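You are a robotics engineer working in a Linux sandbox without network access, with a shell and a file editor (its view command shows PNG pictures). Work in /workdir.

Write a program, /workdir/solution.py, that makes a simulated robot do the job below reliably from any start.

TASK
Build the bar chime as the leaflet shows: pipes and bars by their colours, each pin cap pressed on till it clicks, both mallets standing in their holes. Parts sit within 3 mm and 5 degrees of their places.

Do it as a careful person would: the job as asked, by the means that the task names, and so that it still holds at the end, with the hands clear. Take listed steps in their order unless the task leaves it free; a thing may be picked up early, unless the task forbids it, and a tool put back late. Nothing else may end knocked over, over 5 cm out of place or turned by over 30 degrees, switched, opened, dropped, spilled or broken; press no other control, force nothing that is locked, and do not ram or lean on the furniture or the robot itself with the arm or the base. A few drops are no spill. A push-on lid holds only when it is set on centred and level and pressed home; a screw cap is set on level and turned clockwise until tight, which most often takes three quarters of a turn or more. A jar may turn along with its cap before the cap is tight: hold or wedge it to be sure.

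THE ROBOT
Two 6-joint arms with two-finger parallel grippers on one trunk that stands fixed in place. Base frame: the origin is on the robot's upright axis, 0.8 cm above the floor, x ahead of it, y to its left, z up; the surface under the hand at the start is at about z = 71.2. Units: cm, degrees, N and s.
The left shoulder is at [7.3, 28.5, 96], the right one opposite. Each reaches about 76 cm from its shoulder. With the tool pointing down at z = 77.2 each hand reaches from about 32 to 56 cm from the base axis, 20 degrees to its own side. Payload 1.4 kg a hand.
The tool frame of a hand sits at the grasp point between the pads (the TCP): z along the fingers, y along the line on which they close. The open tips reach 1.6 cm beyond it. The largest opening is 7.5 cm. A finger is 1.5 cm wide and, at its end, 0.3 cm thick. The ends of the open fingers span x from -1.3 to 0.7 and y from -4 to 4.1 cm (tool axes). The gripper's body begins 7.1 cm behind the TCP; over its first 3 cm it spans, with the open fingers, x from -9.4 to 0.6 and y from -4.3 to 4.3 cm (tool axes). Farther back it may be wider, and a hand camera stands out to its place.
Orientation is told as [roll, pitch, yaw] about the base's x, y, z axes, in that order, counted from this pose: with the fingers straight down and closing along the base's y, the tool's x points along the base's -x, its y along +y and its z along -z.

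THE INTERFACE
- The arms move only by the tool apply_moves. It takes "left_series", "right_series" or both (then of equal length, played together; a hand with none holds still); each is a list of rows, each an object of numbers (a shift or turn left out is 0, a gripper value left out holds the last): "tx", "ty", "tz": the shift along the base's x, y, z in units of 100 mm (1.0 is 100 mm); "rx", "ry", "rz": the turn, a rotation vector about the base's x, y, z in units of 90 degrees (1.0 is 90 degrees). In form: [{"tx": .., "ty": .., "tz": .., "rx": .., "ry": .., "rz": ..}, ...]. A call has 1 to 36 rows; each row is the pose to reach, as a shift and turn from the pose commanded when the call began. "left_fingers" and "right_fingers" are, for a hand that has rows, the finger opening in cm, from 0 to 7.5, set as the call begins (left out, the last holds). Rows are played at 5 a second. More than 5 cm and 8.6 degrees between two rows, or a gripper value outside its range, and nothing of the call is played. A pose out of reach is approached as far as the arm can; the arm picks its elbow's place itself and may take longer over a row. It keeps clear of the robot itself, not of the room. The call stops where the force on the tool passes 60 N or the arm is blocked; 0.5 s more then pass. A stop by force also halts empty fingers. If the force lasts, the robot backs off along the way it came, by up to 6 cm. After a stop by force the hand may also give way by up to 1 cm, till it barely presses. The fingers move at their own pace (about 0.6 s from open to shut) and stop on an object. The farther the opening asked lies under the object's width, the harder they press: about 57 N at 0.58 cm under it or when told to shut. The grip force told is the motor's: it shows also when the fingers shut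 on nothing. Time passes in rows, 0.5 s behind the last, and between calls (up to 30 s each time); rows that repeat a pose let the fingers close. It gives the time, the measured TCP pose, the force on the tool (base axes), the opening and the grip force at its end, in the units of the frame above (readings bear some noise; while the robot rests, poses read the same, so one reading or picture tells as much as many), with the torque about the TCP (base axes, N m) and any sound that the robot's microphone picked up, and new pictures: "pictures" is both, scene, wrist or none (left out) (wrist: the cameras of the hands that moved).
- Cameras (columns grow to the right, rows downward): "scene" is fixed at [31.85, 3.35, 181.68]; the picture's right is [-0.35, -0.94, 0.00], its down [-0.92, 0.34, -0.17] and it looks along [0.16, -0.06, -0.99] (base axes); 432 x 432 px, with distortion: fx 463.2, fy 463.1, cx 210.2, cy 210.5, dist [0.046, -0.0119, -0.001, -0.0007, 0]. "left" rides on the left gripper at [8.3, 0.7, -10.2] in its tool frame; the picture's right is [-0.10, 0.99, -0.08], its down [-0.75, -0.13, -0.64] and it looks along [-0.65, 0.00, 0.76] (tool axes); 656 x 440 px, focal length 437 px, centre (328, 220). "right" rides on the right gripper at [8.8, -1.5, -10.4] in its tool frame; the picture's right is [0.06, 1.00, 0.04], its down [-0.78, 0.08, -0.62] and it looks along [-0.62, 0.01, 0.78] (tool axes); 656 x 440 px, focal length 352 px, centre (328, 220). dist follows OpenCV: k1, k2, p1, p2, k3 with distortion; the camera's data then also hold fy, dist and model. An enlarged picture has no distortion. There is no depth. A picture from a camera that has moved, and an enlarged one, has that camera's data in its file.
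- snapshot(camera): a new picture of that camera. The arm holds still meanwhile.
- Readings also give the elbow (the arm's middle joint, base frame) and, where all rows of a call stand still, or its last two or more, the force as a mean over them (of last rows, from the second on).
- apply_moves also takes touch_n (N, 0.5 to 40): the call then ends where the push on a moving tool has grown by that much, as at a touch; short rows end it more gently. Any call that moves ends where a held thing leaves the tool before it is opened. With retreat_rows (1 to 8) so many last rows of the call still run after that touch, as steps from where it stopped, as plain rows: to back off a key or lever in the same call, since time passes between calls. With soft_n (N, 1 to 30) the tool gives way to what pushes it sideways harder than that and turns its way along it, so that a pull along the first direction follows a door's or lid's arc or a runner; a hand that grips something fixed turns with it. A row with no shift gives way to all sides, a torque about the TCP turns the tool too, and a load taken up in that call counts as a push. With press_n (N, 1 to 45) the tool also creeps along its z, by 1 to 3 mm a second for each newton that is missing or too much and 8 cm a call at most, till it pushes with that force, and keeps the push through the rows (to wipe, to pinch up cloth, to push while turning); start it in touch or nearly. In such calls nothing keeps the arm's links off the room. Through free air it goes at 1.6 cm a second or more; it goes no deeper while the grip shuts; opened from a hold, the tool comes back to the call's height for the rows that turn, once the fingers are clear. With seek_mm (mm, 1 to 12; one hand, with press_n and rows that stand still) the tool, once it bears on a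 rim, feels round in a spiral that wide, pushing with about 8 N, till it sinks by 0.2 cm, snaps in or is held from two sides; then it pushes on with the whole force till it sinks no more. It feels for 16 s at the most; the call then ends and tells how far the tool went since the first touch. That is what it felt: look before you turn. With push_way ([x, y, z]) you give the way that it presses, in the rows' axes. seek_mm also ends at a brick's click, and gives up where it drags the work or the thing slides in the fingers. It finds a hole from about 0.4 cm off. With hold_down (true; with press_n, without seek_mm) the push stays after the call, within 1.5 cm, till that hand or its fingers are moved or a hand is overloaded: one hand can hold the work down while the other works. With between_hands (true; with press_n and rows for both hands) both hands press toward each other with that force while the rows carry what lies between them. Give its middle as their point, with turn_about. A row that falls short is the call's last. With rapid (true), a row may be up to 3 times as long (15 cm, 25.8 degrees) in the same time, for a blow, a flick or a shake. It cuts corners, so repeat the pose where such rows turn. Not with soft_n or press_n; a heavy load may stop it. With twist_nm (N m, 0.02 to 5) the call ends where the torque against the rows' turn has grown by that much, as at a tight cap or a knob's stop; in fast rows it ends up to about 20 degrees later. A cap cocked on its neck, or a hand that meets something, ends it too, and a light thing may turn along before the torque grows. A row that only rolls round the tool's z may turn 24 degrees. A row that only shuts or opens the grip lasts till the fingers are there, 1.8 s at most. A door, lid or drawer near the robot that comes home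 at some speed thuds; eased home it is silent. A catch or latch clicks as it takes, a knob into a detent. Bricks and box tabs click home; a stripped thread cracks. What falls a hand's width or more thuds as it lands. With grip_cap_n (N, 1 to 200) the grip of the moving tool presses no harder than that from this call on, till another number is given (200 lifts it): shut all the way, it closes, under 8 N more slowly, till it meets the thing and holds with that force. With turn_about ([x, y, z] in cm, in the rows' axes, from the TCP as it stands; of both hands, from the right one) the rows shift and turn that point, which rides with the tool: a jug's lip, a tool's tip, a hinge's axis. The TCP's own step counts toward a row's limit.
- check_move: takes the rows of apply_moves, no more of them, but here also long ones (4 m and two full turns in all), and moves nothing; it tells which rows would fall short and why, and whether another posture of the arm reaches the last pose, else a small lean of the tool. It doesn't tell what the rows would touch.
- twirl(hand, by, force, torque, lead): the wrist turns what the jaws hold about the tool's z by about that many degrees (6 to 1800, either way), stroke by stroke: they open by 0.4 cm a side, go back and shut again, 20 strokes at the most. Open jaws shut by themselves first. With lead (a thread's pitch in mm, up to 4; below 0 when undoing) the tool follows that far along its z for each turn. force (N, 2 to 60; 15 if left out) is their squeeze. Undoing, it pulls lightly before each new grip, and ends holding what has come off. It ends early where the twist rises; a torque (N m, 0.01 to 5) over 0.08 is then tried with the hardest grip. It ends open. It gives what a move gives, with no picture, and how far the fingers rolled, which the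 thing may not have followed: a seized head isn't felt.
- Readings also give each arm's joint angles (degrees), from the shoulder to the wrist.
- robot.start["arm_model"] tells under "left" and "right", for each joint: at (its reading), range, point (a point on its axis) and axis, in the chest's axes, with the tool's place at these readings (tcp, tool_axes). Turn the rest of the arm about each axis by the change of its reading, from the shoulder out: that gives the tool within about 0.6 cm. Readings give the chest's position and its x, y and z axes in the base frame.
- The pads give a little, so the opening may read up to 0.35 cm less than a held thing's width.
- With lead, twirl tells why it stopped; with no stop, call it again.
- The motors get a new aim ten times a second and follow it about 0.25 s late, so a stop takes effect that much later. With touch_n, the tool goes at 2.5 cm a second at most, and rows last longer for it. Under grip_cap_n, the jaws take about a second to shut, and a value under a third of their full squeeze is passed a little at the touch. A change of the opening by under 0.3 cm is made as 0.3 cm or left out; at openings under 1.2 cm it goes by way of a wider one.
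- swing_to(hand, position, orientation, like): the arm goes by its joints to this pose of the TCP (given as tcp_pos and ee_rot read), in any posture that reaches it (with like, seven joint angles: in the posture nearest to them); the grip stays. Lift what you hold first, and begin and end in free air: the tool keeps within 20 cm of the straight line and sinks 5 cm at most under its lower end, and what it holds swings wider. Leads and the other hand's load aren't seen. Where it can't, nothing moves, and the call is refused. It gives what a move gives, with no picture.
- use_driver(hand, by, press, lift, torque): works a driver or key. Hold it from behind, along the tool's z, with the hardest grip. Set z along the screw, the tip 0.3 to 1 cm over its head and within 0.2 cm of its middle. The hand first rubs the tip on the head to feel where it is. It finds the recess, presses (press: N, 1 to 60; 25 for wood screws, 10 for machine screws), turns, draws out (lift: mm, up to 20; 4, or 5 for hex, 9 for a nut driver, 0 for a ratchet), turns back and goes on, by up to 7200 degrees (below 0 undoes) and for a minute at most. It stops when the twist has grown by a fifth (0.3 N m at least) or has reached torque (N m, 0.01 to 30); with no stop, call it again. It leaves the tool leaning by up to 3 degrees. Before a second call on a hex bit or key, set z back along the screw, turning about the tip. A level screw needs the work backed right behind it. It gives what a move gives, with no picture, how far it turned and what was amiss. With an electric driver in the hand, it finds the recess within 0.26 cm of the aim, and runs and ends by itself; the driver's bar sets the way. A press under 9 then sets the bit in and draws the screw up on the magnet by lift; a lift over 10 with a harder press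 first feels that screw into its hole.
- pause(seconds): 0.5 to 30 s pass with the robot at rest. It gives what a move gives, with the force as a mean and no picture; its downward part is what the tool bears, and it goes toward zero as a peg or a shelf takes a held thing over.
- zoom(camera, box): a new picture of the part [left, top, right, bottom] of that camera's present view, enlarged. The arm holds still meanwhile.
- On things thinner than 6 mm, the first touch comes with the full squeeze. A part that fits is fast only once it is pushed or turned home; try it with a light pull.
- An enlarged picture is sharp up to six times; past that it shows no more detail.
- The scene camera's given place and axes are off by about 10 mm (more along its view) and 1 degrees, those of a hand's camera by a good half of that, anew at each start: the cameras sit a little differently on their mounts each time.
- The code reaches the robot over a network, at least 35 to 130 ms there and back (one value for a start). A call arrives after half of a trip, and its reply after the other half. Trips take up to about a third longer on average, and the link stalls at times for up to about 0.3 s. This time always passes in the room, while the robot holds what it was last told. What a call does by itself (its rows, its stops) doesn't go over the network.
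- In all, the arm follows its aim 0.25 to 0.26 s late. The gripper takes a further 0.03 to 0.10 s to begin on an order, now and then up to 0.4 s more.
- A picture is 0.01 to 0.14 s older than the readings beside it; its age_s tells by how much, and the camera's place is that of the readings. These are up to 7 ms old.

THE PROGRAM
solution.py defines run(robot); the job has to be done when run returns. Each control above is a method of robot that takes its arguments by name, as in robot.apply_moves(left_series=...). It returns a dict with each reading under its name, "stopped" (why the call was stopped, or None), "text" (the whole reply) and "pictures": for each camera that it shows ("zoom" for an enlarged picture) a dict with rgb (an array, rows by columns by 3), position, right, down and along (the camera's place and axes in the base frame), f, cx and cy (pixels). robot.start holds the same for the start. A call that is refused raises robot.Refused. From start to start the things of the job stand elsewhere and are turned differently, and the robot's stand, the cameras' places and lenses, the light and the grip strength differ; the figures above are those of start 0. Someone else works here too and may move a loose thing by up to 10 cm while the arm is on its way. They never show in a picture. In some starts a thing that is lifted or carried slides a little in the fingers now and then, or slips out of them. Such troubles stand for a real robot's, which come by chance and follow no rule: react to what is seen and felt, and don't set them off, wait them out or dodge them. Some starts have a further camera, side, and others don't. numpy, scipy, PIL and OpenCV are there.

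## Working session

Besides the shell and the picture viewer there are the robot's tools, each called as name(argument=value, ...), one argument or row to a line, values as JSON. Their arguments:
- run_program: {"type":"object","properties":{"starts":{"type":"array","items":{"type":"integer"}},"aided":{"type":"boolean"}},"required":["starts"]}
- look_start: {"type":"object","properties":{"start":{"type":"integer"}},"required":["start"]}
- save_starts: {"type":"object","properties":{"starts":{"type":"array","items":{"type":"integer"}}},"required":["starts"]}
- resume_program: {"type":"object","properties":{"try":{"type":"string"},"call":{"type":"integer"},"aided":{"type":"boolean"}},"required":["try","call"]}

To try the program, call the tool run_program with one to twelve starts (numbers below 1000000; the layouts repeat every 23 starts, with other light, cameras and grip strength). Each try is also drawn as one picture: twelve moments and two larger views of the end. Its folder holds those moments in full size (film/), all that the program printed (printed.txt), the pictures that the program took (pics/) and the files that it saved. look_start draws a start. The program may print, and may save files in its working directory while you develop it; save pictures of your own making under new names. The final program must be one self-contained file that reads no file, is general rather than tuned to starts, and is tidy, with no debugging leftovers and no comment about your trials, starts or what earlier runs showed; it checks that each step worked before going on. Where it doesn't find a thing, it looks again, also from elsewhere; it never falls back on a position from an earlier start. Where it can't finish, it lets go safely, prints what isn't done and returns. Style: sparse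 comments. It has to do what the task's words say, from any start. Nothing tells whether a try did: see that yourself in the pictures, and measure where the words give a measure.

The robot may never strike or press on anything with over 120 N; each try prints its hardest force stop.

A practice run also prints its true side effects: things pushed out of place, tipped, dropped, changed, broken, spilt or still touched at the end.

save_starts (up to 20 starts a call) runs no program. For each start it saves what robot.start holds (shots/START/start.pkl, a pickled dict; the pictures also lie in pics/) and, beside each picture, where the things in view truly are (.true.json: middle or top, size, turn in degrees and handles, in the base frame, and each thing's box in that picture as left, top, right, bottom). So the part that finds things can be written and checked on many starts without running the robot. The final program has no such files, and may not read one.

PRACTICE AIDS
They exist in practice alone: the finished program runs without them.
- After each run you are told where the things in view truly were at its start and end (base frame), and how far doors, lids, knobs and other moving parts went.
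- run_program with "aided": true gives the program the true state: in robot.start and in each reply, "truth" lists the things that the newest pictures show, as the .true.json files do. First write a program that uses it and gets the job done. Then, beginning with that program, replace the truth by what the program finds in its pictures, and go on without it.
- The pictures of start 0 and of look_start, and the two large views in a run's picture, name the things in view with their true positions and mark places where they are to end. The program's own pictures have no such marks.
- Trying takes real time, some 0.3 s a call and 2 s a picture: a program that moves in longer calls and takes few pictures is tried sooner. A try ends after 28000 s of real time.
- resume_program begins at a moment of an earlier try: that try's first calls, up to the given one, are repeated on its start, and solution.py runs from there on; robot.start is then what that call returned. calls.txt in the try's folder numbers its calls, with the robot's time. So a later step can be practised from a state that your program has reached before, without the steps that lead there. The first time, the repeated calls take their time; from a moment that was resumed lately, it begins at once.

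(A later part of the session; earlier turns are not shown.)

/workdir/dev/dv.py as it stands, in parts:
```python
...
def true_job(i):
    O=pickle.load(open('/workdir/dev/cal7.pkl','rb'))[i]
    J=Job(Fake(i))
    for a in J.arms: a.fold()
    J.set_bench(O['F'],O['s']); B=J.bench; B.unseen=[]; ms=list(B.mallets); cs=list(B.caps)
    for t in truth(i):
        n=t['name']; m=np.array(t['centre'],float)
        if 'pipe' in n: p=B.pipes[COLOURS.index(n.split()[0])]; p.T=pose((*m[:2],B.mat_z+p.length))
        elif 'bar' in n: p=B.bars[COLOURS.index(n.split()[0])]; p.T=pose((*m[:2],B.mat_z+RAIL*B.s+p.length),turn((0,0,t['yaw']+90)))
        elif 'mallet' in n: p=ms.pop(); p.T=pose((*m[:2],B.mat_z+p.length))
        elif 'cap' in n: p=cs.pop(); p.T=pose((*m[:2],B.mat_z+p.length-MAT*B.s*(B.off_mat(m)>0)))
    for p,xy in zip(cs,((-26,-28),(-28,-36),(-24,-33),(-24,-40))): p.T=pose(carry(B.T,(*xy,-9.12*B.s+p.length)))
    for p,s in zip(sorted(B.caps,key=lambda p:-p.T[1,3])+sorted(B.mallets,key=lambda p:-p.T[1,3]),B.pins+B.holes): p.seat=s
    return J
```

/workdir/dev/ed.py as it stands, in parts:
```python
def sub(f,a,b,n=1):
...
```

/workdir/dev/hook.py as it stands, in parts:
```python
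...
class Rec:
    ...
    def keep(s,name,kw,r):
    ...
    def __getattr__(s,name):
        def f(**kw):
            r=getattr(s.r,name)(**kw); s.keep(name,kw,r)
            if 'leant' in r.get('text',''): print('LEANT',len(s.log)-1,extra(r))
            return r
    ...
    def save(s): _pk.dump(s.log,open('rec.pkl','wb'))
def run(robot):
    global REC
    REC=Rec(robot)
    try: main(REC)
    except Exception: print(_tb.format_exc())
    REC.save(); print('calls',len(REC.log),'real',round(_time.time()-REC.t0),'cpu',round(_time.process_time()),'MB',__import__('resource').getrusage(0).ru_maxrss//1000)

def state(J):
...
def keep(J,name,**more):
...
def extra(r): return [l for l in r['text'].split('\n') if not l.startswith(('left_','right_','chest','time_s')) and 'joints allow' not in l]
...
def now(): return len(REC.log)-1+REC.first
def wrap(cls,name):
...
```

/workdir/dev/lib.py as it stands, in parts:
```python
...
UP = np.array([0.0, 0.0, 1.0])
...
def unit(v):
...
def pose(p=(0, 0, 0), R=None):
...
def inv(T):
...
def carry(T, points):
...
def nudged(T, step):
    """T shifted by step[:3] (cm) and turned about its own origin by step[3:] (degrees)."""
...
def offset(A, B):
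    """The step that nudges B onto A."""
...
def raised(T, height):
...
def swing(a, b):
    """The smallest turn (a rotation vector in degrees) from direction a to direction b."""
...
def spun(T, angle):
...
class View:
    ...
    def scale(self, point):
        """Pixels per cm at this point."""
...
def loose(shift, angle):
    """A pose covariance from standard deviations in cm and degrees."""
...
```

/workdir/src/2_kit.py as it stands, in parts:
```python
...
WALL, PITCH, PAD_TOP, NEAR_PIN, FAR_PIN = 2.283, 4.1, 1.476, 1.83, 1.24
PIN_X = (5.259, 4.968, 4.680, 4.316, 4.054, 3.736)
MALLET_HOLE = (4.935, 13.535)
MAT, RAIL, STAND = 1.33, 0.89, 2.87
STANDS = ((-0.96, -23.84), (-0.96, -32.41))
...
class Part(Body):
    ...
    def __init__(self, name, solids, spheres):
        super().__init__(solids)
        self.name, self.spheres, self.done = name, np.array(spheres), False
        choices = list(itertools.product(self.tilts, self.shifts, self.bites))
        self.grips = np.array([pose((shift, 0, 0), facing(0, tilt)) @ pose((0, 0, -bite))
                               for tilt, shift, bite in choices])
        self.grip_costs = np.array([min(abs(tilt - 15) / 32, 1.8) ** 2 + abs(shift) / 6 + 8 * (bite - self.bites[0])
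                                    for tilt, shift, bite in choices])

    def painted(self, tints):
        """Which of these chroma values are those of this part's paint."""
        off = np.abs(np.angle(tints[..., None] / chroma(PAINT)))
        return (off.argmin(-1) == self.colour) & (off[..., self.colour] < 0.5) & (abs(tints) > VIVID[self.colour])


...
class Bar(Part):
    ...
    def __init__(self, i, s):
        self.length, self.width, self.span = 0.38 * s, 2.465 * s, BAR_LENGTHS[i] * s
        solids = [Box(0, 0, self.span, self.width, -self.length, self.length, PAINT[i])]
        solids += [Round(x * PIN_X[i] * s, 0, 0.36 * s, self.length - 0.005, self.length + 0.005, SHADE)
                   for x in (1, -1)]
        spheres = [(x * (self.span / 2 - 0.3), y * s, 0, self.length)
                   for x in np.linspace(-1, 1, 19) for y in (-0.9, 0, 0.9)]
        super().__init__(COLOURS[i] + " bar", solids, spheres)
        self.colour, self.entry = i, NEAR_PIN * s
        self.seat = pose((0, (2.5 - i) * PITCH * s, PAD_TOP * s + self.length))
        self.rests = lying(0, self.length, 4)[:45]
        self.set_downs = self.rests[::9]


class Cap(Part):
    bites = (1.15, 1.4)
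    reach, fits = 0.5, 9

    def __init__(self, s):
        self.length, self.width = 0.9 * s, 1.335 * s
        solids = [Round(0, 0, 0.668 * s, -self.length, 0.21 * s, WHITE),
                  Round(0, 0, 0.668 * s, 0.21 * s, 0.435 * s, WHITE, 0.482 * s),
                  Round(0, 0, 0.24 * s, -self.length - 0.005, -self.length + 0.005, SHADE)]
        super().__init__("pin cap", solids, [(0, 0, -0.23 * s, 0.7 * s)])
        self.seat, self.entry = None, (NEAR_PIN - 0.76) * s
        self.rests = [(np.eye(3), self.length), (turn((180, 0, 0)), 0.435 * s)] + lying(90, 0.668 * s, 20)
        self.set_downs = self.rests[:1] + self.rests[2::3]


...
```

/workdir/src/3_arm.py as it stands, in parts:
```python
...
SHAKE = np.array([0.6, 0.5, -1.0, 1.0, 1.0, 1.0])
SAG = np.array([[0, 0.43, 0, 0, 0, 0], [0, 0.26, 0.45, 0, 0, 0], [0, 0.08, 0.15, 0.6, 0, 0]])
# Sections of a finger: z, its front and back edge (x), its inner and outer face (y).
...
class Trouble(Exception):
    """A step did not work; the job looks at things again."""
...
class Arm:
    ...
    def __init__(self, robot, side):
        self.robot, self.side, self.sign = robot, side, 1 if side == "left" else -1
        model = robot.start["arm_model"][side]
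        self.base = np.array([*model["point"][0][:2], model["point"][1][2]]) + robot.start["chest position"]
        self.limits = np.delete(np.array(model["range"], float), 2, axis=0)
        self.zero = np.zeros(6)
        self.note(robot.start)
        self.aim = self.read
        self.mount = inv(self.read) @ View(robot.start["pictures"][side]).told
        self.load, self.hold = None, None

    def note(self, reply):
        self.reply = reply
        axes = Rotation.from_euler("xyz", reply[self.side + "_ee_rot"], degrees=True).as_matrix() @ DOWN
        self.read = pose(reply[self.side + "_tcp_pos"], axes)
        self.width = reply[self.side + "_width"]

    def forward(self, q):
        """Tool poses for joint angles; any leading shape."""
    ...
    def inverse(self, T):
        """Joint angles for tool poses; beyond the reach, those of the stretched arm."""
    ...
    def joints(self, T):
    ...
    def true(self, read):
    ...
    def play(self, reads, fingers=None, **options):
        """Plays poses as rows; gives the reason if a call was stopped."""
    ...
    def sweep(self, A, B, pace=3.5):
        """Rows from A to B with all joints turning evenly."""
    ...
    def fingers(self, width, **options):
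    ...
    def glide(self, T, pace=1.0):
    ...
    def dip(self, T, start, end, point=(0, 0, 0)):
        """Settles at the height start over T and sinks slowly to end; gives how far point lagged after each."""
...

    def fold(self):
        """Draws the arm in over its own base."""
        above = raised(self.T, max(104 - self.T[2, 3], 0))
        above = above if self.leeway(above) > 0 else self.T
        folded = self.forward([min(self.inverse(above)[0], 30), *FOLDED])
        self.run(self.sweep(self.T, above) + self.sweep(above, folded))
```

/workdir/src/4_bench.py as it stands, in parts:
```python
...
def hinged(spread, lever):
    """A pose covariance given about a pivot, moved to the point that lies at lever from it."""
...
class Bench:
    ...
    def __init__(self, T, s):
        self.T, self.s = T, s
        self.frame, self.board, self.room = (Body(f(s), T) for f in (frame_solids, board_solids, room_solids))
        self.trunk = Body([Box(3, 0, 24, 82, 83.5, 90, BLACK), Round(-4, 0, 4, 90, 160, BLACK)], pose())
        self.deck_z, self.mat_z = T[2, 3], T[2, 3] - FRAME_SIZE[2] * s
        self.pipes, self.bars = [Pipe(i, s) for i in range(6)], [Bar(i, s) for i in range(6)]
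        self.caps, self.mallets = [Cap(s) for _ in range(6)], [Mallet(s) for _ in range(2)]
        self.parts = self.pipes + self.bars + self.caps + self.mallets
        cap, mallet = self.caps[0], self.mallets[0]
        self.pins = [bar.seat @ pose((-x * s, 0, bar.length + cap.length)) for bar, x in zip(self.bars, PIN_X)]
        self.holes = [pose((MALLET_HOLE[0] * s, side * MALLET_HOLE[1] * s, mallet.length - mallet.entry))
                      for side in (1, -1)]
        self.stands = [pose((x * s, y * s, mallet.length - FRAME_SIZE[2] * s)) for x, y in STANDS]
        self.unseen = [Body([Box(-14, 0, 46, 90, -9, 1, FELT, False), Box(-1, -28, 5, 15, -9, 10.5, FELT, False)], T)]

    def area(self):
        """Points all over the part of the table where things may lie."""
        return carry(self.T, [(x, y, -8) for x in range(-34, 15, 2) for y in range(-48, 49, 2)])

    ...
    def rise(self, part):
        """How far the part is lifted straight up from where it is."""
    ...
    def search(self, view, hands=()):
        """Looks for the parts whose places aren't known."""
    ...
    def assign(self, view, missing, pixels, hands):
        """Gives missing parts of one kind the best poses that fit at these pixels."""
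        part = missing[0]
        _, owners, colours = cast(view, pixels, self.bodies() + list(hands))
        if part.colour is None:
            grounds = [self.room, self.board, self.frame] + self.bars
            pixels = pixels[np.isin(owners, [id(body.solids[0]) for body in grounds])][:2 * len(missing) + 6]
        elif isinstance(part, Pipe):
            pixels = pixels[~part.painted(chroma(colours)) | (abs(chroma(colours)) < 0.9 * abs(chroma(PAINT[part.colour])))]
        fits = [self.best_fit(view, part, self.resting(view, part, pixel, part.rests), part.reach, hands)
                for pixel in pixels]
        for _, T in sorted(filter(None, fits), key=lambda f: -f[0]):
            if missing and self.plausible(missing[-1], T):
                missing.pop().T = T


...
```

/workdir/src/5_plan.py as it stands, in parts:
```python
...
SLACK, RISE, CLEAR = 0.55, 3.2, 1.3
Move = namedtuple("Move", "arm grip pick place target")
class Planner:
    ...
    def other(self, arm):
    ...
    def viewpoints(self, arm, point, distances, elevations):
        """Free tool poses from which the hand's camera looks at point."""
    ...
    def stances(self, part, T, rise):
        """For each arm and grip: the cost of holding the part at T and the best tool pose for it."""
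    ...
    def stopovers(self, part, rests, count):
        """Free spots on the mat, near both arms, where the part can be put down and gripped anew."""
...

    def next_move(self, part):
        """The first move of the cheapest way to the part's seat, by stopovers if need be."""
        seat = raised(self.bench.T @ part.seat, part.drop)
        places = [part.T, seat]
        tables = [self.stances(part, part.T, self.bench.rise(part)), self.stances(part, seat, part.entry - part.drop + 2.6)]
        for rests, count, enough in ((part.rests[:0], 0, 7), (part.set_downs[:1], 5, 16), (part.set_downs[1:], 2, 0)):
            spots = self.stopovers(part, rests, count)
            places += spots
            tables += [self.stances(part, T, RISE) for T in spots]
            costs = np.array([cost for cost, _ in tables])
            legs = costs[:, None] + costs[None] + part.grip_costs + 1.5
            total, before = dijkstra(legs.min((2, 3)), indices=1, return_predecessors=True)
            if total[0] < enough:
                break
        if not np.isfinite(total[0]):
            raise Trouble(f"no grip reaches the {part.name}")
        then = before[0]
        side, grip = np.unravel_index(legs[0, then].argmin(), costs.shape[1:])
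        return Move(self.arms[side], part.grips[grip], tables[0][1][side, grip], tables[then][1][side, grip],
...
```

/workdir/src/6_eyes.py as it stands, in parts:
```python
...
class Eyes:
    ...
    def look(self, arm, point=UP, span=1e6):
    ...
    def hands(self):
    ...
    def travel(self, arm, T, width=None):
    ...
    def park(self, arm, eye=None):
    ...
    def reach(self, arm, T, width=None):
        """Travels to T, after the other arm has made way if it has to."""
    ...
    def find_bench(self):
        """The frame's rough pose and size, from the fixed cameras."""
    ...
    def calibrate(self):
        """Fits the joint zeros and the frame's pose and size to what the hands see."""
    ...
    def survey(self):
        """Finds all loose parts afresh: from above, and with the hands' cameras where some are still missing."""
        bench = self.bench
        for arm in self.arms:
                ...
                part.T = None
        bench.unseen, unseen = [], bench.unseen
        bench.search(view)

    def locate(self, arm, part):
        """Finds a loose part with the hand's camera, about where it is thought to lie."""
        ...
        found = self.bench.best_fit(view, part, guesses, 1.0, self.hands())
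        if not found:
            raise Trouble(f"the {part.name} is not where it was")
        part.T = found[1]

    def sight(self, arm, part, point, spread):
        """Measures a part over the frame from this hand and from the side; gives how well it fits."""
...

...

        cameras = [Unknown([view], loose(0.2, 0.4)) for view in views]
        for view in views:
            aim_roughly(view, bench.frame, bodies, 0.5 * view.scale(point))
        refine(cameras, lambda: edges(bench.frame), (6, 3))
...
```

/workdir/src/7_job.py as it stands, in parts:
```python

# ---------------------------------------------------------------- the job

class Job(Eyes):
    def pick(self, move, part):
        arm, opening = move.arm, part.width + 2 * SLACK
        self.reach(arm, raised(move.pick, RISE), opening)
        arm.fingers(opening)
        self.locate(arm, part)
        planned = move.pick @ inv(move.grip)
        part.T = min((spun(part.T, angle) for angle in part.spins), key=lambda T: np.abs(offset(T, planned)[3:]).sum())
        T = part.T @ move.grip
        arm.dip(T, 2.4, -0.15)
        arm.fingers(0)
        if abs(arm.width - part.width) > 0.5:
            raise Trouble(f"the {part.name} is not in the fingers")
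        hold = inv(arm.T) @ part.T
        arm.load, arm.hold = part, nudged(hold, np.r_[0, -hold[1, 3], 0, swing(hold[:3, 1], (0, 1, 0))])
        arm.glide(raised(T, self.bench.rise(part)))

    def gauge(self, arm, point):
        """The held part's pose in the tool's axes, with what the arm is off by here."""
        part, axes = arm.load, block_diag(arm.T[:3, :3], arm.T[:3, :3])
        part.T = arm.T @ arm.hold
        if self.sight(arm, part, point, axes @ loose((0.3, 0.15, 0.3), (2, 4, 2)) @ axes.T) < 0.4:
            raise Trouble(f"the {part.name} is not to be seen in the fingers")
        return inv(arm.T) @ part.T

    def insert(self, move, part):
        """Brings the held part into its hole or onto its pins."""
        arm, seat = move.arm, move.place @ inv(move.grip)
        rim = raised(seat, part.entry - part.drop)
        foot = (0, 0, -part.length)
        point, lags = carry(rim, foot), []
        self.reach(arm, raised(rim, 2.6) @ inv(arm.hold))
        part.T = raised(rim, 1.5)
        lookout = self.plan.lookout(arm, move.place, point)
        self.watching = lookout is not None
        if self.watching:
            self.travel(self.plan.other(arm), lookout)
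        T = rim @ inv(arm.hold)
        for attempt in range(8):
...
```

```bash
cd /workdir && cat > /tmp/e.py <<'EOF'
import sys; sys.path.insert(0,'/workdir/dev')
from ed import *
# kit
sub('src/2_kit.py','MALLET_HOLE = (4.935, 13.535)\n','MALLET_HOLE, CAP_GAP = (4.935, 13.535), 0.15\n')
sub('src/2_kit.py','None, (NEAR_PIN - 0.76) * s','None, (NEAR_PIN - 0.76 - CAP_GAP) * s')
sub('src/2_kit.py','''    def painted(self, tints):''','''    def mouths(self):
        """Where along the frame's x the part meets its hole or pins, and how far it sinks there."""
        return [(0, self.entry)]

    def painted(self, tints):''')
sub('src/2_kit.py','''        self.set_downs = self.rests[::9]
''','''        self.set_downs = self.rests[::9]
        self.pins = np.array([(-PIN_X[i], NEAR_PIN), (PIN_X[i], FAR_PIN)]) * s

    def mouths(self):
        return self.pins
''')
sub('src/4_bench.py','''self.pins = [bar.seat @ pose((-x * s, 0, bar.length + cap.length)) for bar, x in zip(self.bars, PIN_X)]''',
'''self.pins = [bar.seat @ pose((bar.pins[0, 0], 0, bar.length + CAP_GAP * s + cap.length)) for bar in self.bars]''')
sub('src/4_bench.py','''    def area(self):''','''    def next_part(self):
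        """The part whose turn it is by the leaflet, with its seat set; None when all are in place."""
        for part in self.pipes + self.bars:
            if not part.done:
                return part
        for kind, seats in ((self.caps, self.pins), (self.mallets, self.holes)):
            left = [part for part in kind if not part.done]
            if left:
                seat = seats[-len(left)]
                part = min((p for p in left if p.T is not None), default=left[0],
                           key=lambda p: np.linalg.norm(offset(p.T, self.T @ seat)[:2]) / (1 + (p.seat is seat)))
                part.seat = seat
                return part
        return None

    def off_seat(self, part):
        """How far the part's lower end is beside and above its place (cm), and how far it leans (degrees)."""
        shift = carry(part.T, part.foot) - carry(self.T @ part.seat, part.foot)
        return np.hypot(*shift[:2]), shift[2], np.linalg.norm(swing(part.T[:3, 2], UP))

    def area(self):''')
sub('src/4_bench.py','''        self.unseen = [''','''        self.misses = []
        self.unseen = [''')
sub('src/4_bench.py','''        for _, T in sorted(filter(None, fits), key=lambda f: -f[0]):''',
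'''        missed = np.array([point for name, point in self.misses if name == part.name]).reshape(-1, 3)
        for _, T in sorted(filter(None, fits), key=lambda f: (np.sum(cdist(missed, [f[1][:3, 3]]) < 1.2), -f[0])):''')
sub('src/2_kit.py','''        choices = list(''','''        self.foot = np.array([0, 0, -self.length])
        choices = list(''')
# arm
sub('src/3_arm.py','''SAG = np''','''GIVE = 32.8 / np.array([80, 80, 80, 11, 10, 10])  # (180 / pi)^2 / 100 over each joint's stiffness (N m / rad)
SAG = np''')
sub('src/3_arm.py','''        self.zero = np.zeros(6)
''','''        self.zero, self.clicked = np.zeros(6), False
''')
sub('src/3_arm.py','''        self.width = reply[self.side + "_width"]
''','''        self.width = reply[self.side + "_width"]
        self.clicked |= any(sound in str(reply.get("heard")) for sound in ("snap", "click"))
''')
sub('src/3_arm.py','''    def fold(self):''','''    def press(self, T):
        """Pushes straight down at T through the joints' springs, harder and harder till something clicks."""
        q = self.joints(T)
        sink = self.forward(q)[2, 3] - self.forward(q + np.eye(6))[:, 2, 3]
        for force in range(14, 57, 7):
            rows = self.rows(np.linspace(self.inverse(self.aim), q + force * sink * GIVE, 12), 0.7)
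            if self.clicked or self.play(rows + rows[-1:] * 3):
                break
        self.run(self.sweep(self.true(self.aim), T, 2))

    def fold(self):''')
# planner
sub('src/5_plan.py','''    def next_move(self, part):''','''    def way_down(self, arm):
        """A move that puts what the arm holds down on the mat."""
        part, side = arm.load, self.arms.index(arm)
        grip = np.abs(part.grips - inv(arm.hold)).sum((1, 2)).argmin()
        for rests in (part.set_downs[:1], part.set_downs[1:]):
            tables = [(*self.stances(part, T, RISE), T) for T in self.stopovers(part, rests, 5)]
            for costs, tools, T in sorted(tables, key=lambda table: table[0][side, grip]):
                if np.isfinite(costs[side, grip]):
                    return Move(arm, part.grips[grip], None, tools[side, grip], T)
        raise Trouble(f"no room to put the {part.name} down")

    def next_move(self, part):''')
# eyes
sub('src/6_eyes.py','''        if not found:
            raise Trouble(f"the {part.name} is not where it was")''','''        if not found:
            self.bench.misses.append((part.name, part.T[:3, 3]))
            raise Trouble(f"the {part.name} is not where it was")''')
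sub('src/6_eyes.py','''        bench.unseen, unseen = [], bench.unseen
        bench.search(view)
''','''        bench.unseen = []
        bench.search(view)

    def look_around(self):
        """Searches the table with the hands' cameras till the next part turns up."""
        bench = self.bench
        points = [(-14, 28), (-17, 0), (-14, -28), (-28, -28), (-28, 0), (-28, 28), (4, 28), (4, -28), (-4, 0), (12, 0)]
        for point in carry(bench.T, np.c_[points, np.full(len(points), bench.mat_z - bench.deck_z)]):
            arm = self.arms[int(point[1] < 0)]
            poses = self.plan.viewpoints(arm, point, (28, 34, 42), (35, 50, 63, 75))
            if len(poses):
                eyes = (poses @ arm.mount)[:, :3, 3]
                merit = unit(eyes - point)[:, 2] - np.linalg.norm(eyes - point, axis=1) / 60
                self.reach(arm, poses[np.argmax(merit - np.abs(arm.inverse(poses)[:, 5]) / 300)], 7.5)
                arm.fingers(7.5)
                bench.search(self.look(arm), self.hands())
                if bench.next_part().T is not None:
                    return
        raise Trouble(f"the {bench.next_part().name} is not to be found")
''')
sub('src/6_eyes.py','''"""Finds all loose parts afresh: from above, and with the hands' cameras where some are still missing."""''','''"""Finds all loose parts afresh, from above."""''')
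sub('src/6_eyes.py','loose(0.2, 0.4)) for view in views]','loose(0.3, 0.5)) for view in views]')
sub('src/6_eyes.py','bodies, 0.5 * view.scale(point))','bodies, 0.8 * view.scale(point))')
open('/workdir/src/7_job.py','w').write('''

# ---------------------------------------------------------------- the job

class Job(Eyes):
    def pick(self, move, part):
        """Takes the part up; gives False if it lies so differently that the grip has to be planned anew."""
        arm, opening = move.arm, part.width + 2 * SLACK
        self.reach(arm, raised(move.pick, RISE), opening)
        arm.fingers(opening)
        self.locate(arm, part)
        planned = move.pick @ inv(move.grip)
        part.T = min((spun(part.T, angle) for angle in part.spins), key=lambda T: np.abs(offset(T, planned)[3:]).sum())
        if (np.abs(offset(part.T, planned)) > [1.5, 1.5, 1.5, 15, 15, 15]).any():
            return False
        T = part.T @ move.grip
        arm.dip(T, 2.4, -0.15)
        arm.fingers(0)
        if abs(arm.width - part.width) > 0.5:
            arm.fingers(opening)
            raise Trouble(f"the {part.name} is not in the fingers")
        hold = inv(arm.T) @ part.T
        arm.load, arm.hold = part, nudged(hold, np.r_[0, -hold[1, 3], 0, swing(hold[:3, 1], (0, 1, 0))])
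        arm.glide(raised(T, self.bench.rise(part)))
        return True

    def gauge(self, arm, point):
        """The held part's pose in the tool's axes, with what the arm is off by here."""
        part, axes = arm.load, block_diag(arm.T[:3, :3], arm.T[:3, :3])
        part.T = arm.T @ arm.hold
        if self.sight(arm, part, point, axes @ loose((0.3, 0.15, 0.3), (2, 4, 2)) @ axes.T) < 0.4:
            raise Trouble(f"the {part.name} is not to be seen in the fingers")
        return inv(arm.T) @ part.T

    def entered(self, part, seat):
        mouths = np.array(part.mouths())
        points = carry(seat, part.foot) + mouths[:, :1] * self.bench.T[:3, 0]
        shifts = carry(part.T @ inv(seat), points) - points
        return (shifts[:, 2] < mouths[:, 1] - 0.25).all() and np.abs(shifts[:, :2]).max() < 0.4

    def insert(self, arm, seat, point):
        """Brings the held part into its hole or onto its pins; gives the tool's pose at the first touch."""
        part, lags = arm.load, []
        rim = raised(seat, part.entry)
        T = rim @ inv(arm.hold)
        self.reach(arm, raised(T, 2.6))
        part.T = raised(rim, 1.5)
        lookout = self.plan.lookout(arm, raised(T, -part.entry), point)
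        self.watching = lookout is not None
        if self.watching:
            self.travel(self.plan.other(arm), lookout)
        for _ in range(10):
            lags += arm.dip(T, 2.6, 1.5, carry(arm.hold, part.foot))
            T = pose(-np.mean(lags, axis=0)) @ rim @ inv(self.gauge(arm, point))
            arm.dip(T, 1.2, part.mouths()[-1][1] - part.entry - 0.95)
            self.gauge(arm, point)
            if self.entered(part, seat):
                return T
        raise Trouble(f"the {part.name} doesn't go in")

    def release(self, arm, T):
        """Lets go of the load, which then rests at T."""
        part, arm.load = arm.load, None
        part.T = T
        arm.fingers(part.width + 2 * SLACK)
        arm.glide(raised(arm.T, RISE))

    def fit(self, move, part):
        """Puts the held part in its place and checks that it sits there."""
        arm, seat = move.arm, raised(move.place @ inv(move.grip), -part.drop)
        point = carry(seat, part.foot) + UP * part.entry
        arm.clicked = False
        home = raised(self.insert(arm, seat, point), part.drop - part.entry)
        arm.glide(home, 0.5)
        if isinstance(part, Cap):
            arm.press(home)
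        self.release(arm, seat)
        share = self.sight(arm, part, point, hinged(loose(0.3, 3), UP * part.length))
        beside, above, lean = self.bench.off_seat(part)
        part.done = arm.clicked if isinstance(part, Cap) else share > 0.4 and max(beside, above) < 0.25 and lean < 4
        if not part.done:
            raise Trouble(f"the {part.name} doesn't sit in its place")

    def set_down(self, move):
        arm = move.arm
        T = move.place @ inv(move.grip) @ inv(arm.hold)
        self.reach(arm, raised(T, 2.4))
        arm.dip(T, 1.8, -0.25)
        self.release(arm, move.target)

    def advance(self):
        """Carries the next part to its place, or a leg of the way."""
        if self.bench.next_part().T is None:
            self.look_around()
        part = self.bench.next_part()
        move = self.plan.next_move(part)
        if self.pick(move, part):
            if move.target is None:
                self.fit(move, part)
            else:
                self.set_down(move)

    def free_hands(self):
        for arm in self.arms:
            if arm.load:
                arm.play([arm.aim] * 3)
                if arm.width > 0.45:
                    self.set_down(self.plan.way_down(arm))
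                arm.load = None

    def build(self, lost=True):
        setbacks = 0
        while self.bench.next_part() and setbacks < 12:
            placed = sum(part.done for part in self.bench.parts)
            try:
                if lost:
                    self.free_hands()
                    self.survey()
                    lost = False
                self.advance()
            except (Trouble, self.robot.Refused) as trouble:
                print(f"Looking again: {trouble}.")
                lost = True
            setbacks = 0 if sum(part.done for part in self.bench.parts) > placed else setbacks + 1

    def work(self):
        for arm in self.arms:
            arm.fold()
        self.find_bench()
        self.calibrate()
        self.build()
        self.free_hands()
        for arm in self.arms:
            self.park(arm)


def run(robot):
    job = Job(robot)
    try:
        job.work()
    except (Trouble, robot.Refused) as trouble:
        print(f"Stopped: {trouble}.")
    left = [part.name for part in job.bench.parts if not part.done] if job.bench else ["all parts"]
    print("Not in place: " + ", ".join(left) + "." if left else "The bar chime is built.")
''')
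EOF
python /tmp/e.py && cat >> dev/hook.py <<'EOF'
@wrap(Job,'survey')
def _(old,J):
    old(J); B=J.bench
    print('SURVEY',now(),'; '.join(p.name[:3]+p.name.split()[-1][0]+(' ?' if p.T is None else ' %.0f,%.0f,%.1f'%tuple(carry(inv(B.T),p.T[:3,3]))+('' if p.T[2,2]>.995 else '^%.0f'%np.degrees(np.arccos(p.T[2,2])))) for p in B.parts if not p.done))
    keep(J,str(now()))
@wrap(Job,'locate')
def _(old,J,arm,part):
    _pk.dump(dict(state(J),arm=J.arms.index(arm),part=J.bench.parts.index(part),reads=[(a.read,a.width) for a in J.arms],k=len(REC.log)),open(f'lo_{now()}.pkl','wb'))
    return old(J,arm,part)
@wrap(Job,'sight')
def _(old,J,arm,part,point,spread):
    _pk.dump(dict(state(J),arm=J.arms.index(arm),part=J.bench.parts.index(part),reads=[(a.read,a.width) for a in J.arms],k=len(REC.log),args=(point,spread),watching=J.watching),open(f'si_{now()}.pkl','wb'))
    return old(J,arm,part,point,spread)
@wrap(Arm,'press')
def _(old,a,T):
    k=len(REC.log)
    try: return old(a,T)
    finally: print('   press',[(np.round(l[2].get(a.side+'_mean force',l[2][a.side+'_force'])).astype(int).tolist(),l[2].get('heard') or '',l[2]['stopped'] or '') for l in REC.log[k:]])
@wrap(Job,'advance')
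def _(old,J):
    REC.save(); return old(J)
EOF
cat > dev/full.py <<'EOF'
def main(robot):
    _run(robot)
EOF
python - <<'EOF'
import sys; sys.path.insert(0,'/workdir/dev')
from ed import *
sub('dev/hook.py','def run(robot):\n','_run=run\ndef run(robot):\n')
sub('dev/hook.py',"if 'leant' in r.get('text',''): print('LEANT',len(s.log)-1,extra(r))","if 'leant' in r.get('text','') or r.get('stopped') or r.get('heard') not in (None,'snap'): print('EVENT',now(),extra(r))")
EOF
./build.sh dev/hook.py dev/full.py && python -c "import solution"
```

```text
(no output)
```

run_program(
  starts=[9,0],
)

```text
start 9: the program ran to its end; ended at 1565 s after 858 calls; force stops 0; side effects: none; picture: runs/020_start9/film.png
truly, at the start (base frame, cm): red collared pipe middle [51.3, -17.0, 76.1], turned -140.0 degrees; red tone bar middle [36.9, 37.9, 73.8], turned -82.0 degrees; orange collared pipe middle [52.4, -10.7, 75.7], turned -14.0 degrees; orange tone bar middle [35.4, 48.8, 73.8], turned -82.0 degrees; yellow collared pipe middle [51.4, -21.7, 75.3], turned -78.0 degrees; yellow tone bar middle [37.7, 32.5, 73.8], turned -82.0 degrees; green collared pipe middle [43.8, -20.4, 74.8], turned -82.0 degrees; green tone bar middle [36.2, 43.4, 73.8], turned -82.0 degrees; blue collared pipe middle [39.0, -13.2, 74.6], turned -94.0 degrees; blue tone bar middle [40.0, 12.8, 73.8], turned -172.0 degrees; purple collared pipe middle [37.6, -3.2, 74.2], turned -119.0 degrees; purple tone bar middle [34.4, 12.0, 73.8], turned 8.0 degrees; chime mallet middle [55.9, -8.5, 81.0], turned -82.0 degrees; chime mallet middle [57.1, -17.3, 81.0], turned -82.0 degrees; pin cap middle [27.3, 1.4, 71.8], turned 144.0 degrees; pin cap middle [35.5, -5.9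, 73.1], turned -105.0 degrees
truly, at the end (base frame, cm): red tone bar middle [52.2, 24.8, 82.1], turned -82.0 degrees; orange tone bar middle [52.7, 20.8, 82.1], turned -82.0 degrees; yellow collared pipe middle [53.3, 16.7, 78.5], turned -49.0 degrees; yellow tone bar middle [53.3, 16.6, 82.1], turned -82.0 degrees; green collared pipe middle [53.8, 12.7, 79.0], turned -76.0 degrees; green tone bar middle [53.8, 12.8, 82.1], turned -82.0 degrees; blue collared pipe middle [54.4, 8.7, 79.3], turned -79.0 degrees; blue tone bar middle [54.5, 8.8, 82.1], turned 98.0 degrees; purple tone bar middle [55.0, 4.8, 82.1], turned 98.0 degrees; chime mallet middle [56.1, -8.9, 81.0], turned -82.0 degrees; chime mallet middle [57.1, -17.3, 81.0], turned -82.0 degrees; pin cap middle [47.8, 20.0, 83.2], turned -179.0 degrees; pin cap middle [48.7, 16.1, 83.2], turned -89.0 degrees; pin cap middle [41.2, 1.0, 73.1], turned -149.0 degrees; pin cap middle [33.0, -15.6, 71.8], turned 12.0 degrees; pin cap middle [47.0, 24.0, 83.2], turned -138.0 degrees
.8, -0.25) [-0.06  0.13 -0.24] [0.01 0.04 0.44]
SURVEY 691 pinc -25,-27,-8.1; pinc -21,-44,-8.1; pinc -14,-12,-6.8; malm -1,-24,8.2; malm -1,-33,8.2
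kept 691 call 691
691 pin cap left (10, 0, 1.15)  1251.0
   dip (2.4, -0.15) [-0.13  0.16 -0.11] [0.07 0.08 0.27]
   moved [-0.2  -0.12  0.26] width -0.1 hold [0.05 0.   0.05 0.   0.7  0.  ]
Looking again: right arm: out of reach.
   dip (1.8, -0.25) [0.01 0.09 0.05] [ 0.06 -0.07  0.48]
SURVEY 721 pinc -25,-27,-8.1; pinc -21,-44,-8.1; pinc -14,-12,-6.8; malm -1,-24,8.2; malm -1,-33,8.2
kept 721 call 721
721 pin cap left (10, 0, 1.15)  1302.2
   dip (2.4, -0.15) [-0.15  0.06 -0.19] [0.03 0.01 0.27]
   moved [-0.05 -0.02  0.2 ] width -0.12 hold [-0.04  0.    0.04  0.    0.41 -0.  ]
Looking again: right arm: out of reach.
   dip (1.8, -0.25) [ 0.02  0.13 -0.06] [0.02 0.06 0.44]
SURVEY 751 pinc -25,-27,-8.1; pinc -21,-44,-8.1; pinc -14,-12,-6.8; malm -1,-24,8.2; malm -1,-33,8.2
kept 751 call 751
751 pin cap left (10, 0, 1.15)  1355.3
   dip (2.4, -0.15) [ 0.04  0.14 -0.09] [0.09 0.02 0.27]
   moved [-0.12  0.01  0.25] width -0.12 hold [ 0.01  0.   -0.01  0.    0.43  0.  ]
Looking again: right arm: out of reach.
   dip (1.8, -0.25) [0.12 0.09 0.1 ] [0.07 0.02 0.48]
SURVEY 781 pinc -25,-27,-8.1; pinc -21,-44,-8.1; pinc -14,-12,-6.8; malm -1,-24,8.2; malm -1,-33,8.2
kept 781 call 781
781 pin cap left (10, 0, 1.15)  1406.6
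   dip (2.4, -0.15) [0.05 0.05 0.01] [0.11 0.01 0.21]
   moved [-0.21 -0.13  0.23] width -0.12 hold [ 0.06  0.   -0.05  0.    0.36  0.  ]
Looking again: right arm: out of reach.
   dip (1.8, -0.25) [ 0.01  0.07 -0.03] [0.05 0.08 0.46]
SURVEY 811 pinc -25,-27,-8.1; pinc -21,-44,-8.1; pinc -14,-12,-6.8; malm -1,-24,8.2; malm -1,-33,8.2
kept 811 call 811
811 pin cap left (10, 0, 1.15)  1459.1
   dip (2.4, -0.15) [0.04 0.06 0.02] [0.01 0.09 0.29]
   moved [-0.16 -0.08  0.23] width -0.12 hold [-0.04  0.    0.    0.    0.27  0.  ]
Looking again: right arm: out of reach.
   dip (1.8, -0.25) [-0.07  0.16 -0.23] [0.09 0.05 0.47]
SURVEY 841 pinc -25,-27,-8.1; pinc -21,-44,-8.1; pinc -14,-12,-6.8; malm -1,-24,8.2; malm -1,-33,8.2
kept 841 call 841
841 pin cap left (10, 0, 1.15)  1511.2
   dip (2.4, -0.15) [ 0.03  0.23 -0.04] [0.09 0.12 0.2 ]
   moved [-0.16 -0.05  0.23] width -0.12 hold [ 0.02  0.   -0.01  0.    0.54 -0.  ]
Looking again: right arm: out of reach.
   dip (1.8, -0.25) [ 0.09  0.29 -0.  ] [0.07 0.09 0.45]
Not in place: pin cap, pin cap, pin cap, mallet, mallet.
calls 859 real 1648 cpu 162 MB 325

start 0: the program ran to its end; ended at 1152 s after 591 calls; force stops 0; side effects: none; picture: runs/020_start0/film.png
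truly, at the start (base frame, cm): red collared pipe middle [51.0, -21.6, 76.2], turned 129.0 degrees; red tone bar middle [36.2, 27.7, 73.9], turned -77.0 degrees; orange collared pipe middle [44.9, -17.2, 75.8], turned 15.0 degrees; orange tone bar middle [33.6, 38.5, 73.9], turned -77.0 degrees; yellow collared pipe middle [52.0, -26.5, 75.4], turned -105.0 degrees; yellow tone bar middle [37.5, 22.3, 73.9], turned -77.0 degrees; green collared pipe middle [44.3, -24.9, 74.9], turned 45.0 degrees; green tone bar middle [34.9, 33.1, 73.9], turned -77.0 degrees; blue collared pipe middle [57.3, -32.7, 74.7], turned -78.0 degrees; blue tone bar middle [41.0, 1.9, 73.9], turned -164.0 degrees; purple collared pipe middle [48.1, -32.6, 74.3], turned 22.0 degrees; purple tone bar middle [36.0, 1.3, 73.9], turned -167.0 degrees; chime mallet middle [59.6, -17.4, 81.2], turned -77.0 degrees; chime mallet middle [61.6, -26.0, 81.2], turned -77.0 degrees; pin cap middle [33.4, -15.8, 71.9], turned 47.0 degrees; pin cap middle [41.0, -18.4, 73.2], turned -14.0 degrees
truly, at the end (base frame, cm): red collared pipe middle [52.8, 15.9, 77.9], turned 151.0 degrees; red tone bar middle [36.2, 27.7, 73.9], turned -77.0 degrees; orange collared pipe middle [32.4, 12.8, 75.8], turned -16.0 degrees; orange tone bar middle [33.6, 38.5, 73.9], turned -77.0 degrees; yellow collared pipe middle [52.0, -26.5, 75.4], turned -105.0 degrees; yellow tone bar middle [37.5, 22.3, 73.9], turned -77.0 degrees; green collared pipe middle [44.3, -24.9, 74.9], turned 45.0 degrees; green tone bar middle [34.9, 33.1, 73.9], turned -77.0 degrees; blue collared pipe middle [57.3, -32.7, 74.7], turned -78.0 degrees; blue tone bar middle [41.0, 1.9, 73.9], turned -164.0 degrees; purple collared pipe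 middle [48.1, -32.6, 74.3], turned 22.0 degrees; purple tone bar middle [36.0, 1.3, 73.9], turned -167.0 degrees; chime mallet middle [59.6, -17.4, 81.2], turned -77.0 degrees; chime mallet middle [61.6, -26.0, 81.2], turned -77.0 degrees; pin cap middle [33.4, -15.8, 71.9], turned 47.0 degrees; pin cap middle [41.0, -18.4, 73.2], turned -14.0 degrees
all 431
447 orange pipe left (18, 0, 0.8)  850.1
   dip (2.4, -0.15) [-0.1  -0.03 -0.09] [ 0.11 -0.12  0.06]
   moved [ 0.28 -0.29  0.07] width -0.08 hold [ 0.03  0.   -0.16  0.    0.25 -0.  ]
Looking again: right arm: out of reach.
   dip (1.8, -0.25) [-0.02  0.05 -0.08] [ 0.11 -0.1   0.29]
SURVEY 473 orap ?; yelp -10,-31,-2.7; grep -18,-27,-3.6; blup -7,-38,-4.2; purp -16,-36,-4.9; redb -13,26,-6.9^7; orab -13,37,-6.8; yelb -14,20,-7.2^8; greb -13,31,-6.6; blub -15,-1,-7.1; purb -20,-0,-7.3; pinc -20,-43,-8.3; pinc -27,-25,-8.3; pinc -25,-34,-8.3; pinc -26,-16,-8.3; pinc -20,-34,-6.9; pinc -19,-20,-6.9; malm -1,-24,8.3; malm -1,-33,8.4
kept 473 call 473
489 orange pipe left (18, 0, 0.8)  933.5
   dip (2.4, -0.15) [ 0.06  0.03 -0.07] [ 0.21 -0.11  0.13]
   moved [ 0.33 -0.3   0.07] width -0.05 hold [ 0.18  0.   -0.12  0.    0.13 -0.  ]
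Looking again: right arm: out of reach.
   dip (1.8, -0.25) [ 0.03 -0.01 -0.06] [ 0.24 -0.08  0.22]
SURVEY 515 orap ?; yelp -10,-31,-2.7; grep -18,-27,-3.6; blup -7,-38,-4.2; purp -16,-36,-4.9; redb -13,26,-6.8^6; orab -13,37,-6.8; yelb -14,20,-7.2^8; greb -13,31,-6.6; blub -15,-1,-7.2; purb ?; pinc -27,-25,-8.3; pinc 6,-12,0.7^90; pinc -25,-34,-8.3; pinc -26,-16,-8.3; pinc -20,-34,-6.9; pinc -19,-20,-6.9; malm -1,-24,8.3; malm -1,-33,8.4
kept 515 call 515
531 orange pipe left (18, 0, 0.8)  1016.4
   dip (2.4, -0.15) [-0.    0.03 -0.02] [ 0.19 -0.12  0.01]
   moved [ 0.43 -0.33  0.05] width -0.04 hold [ 0.14  0.   -0.21  0.    0.19  0.  ]
Looking again: right arm: out of reach.
   dip (1.8, -0.25) [-0.04  0.01 -0.18] [ 0.09 -0.05  0.23]
SURVEY 557 orap ?; yelp -10,-31,-2.6; grep -18,-27,-3.6; blup -7,-38,-4.2; purp -16,-36,-4.9; redb -13,26,-6.8^7; orab -13,37,-6.8; yelb -14,20,-7.2^8; greb -13,31,-6.6; blub -15,-1,-7.2; purb -20,-0,-7.2; pinc -20,-43,-8.3; pinc -27,-25,-8.3; pinc -25,-34,-8.3; pinc -26,-16,-8.3; pinc -20,-34,-6.9; pinc -19,-20,-6.9; malm -1,-24,8.3; malm -1,-33,8.4
kept 557 call 557
573 orange pipe left (18, 0, 0.8)  1100.0
   dip (2.4, -0.15) [-0.03 -0.   -0.13] [ 0.06 -0.04 -0.02]
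   moved [ 0.33 -0.31  0.06] width -0.04 hold [ 0.04  0.   -0.19  0.    0.21 -0.  ]
Looking again: right arm: out of reach.
   dip (1.8, -0.25) [ 0.02 -0.08 -0.14] [ 0.06 -0.08  0.23]
Not in place: orange pipe, yellow pipe, green pipe, blue pipe, purple pipe, red bar, orange bar, yellow bar, green bar, blue bar, purple bar, pin cap, pin cap, pin cap, pin cap, pin cap, pin cap, mallet, mallet.
calls 592 real 1107 cpu 181 MB 277
```

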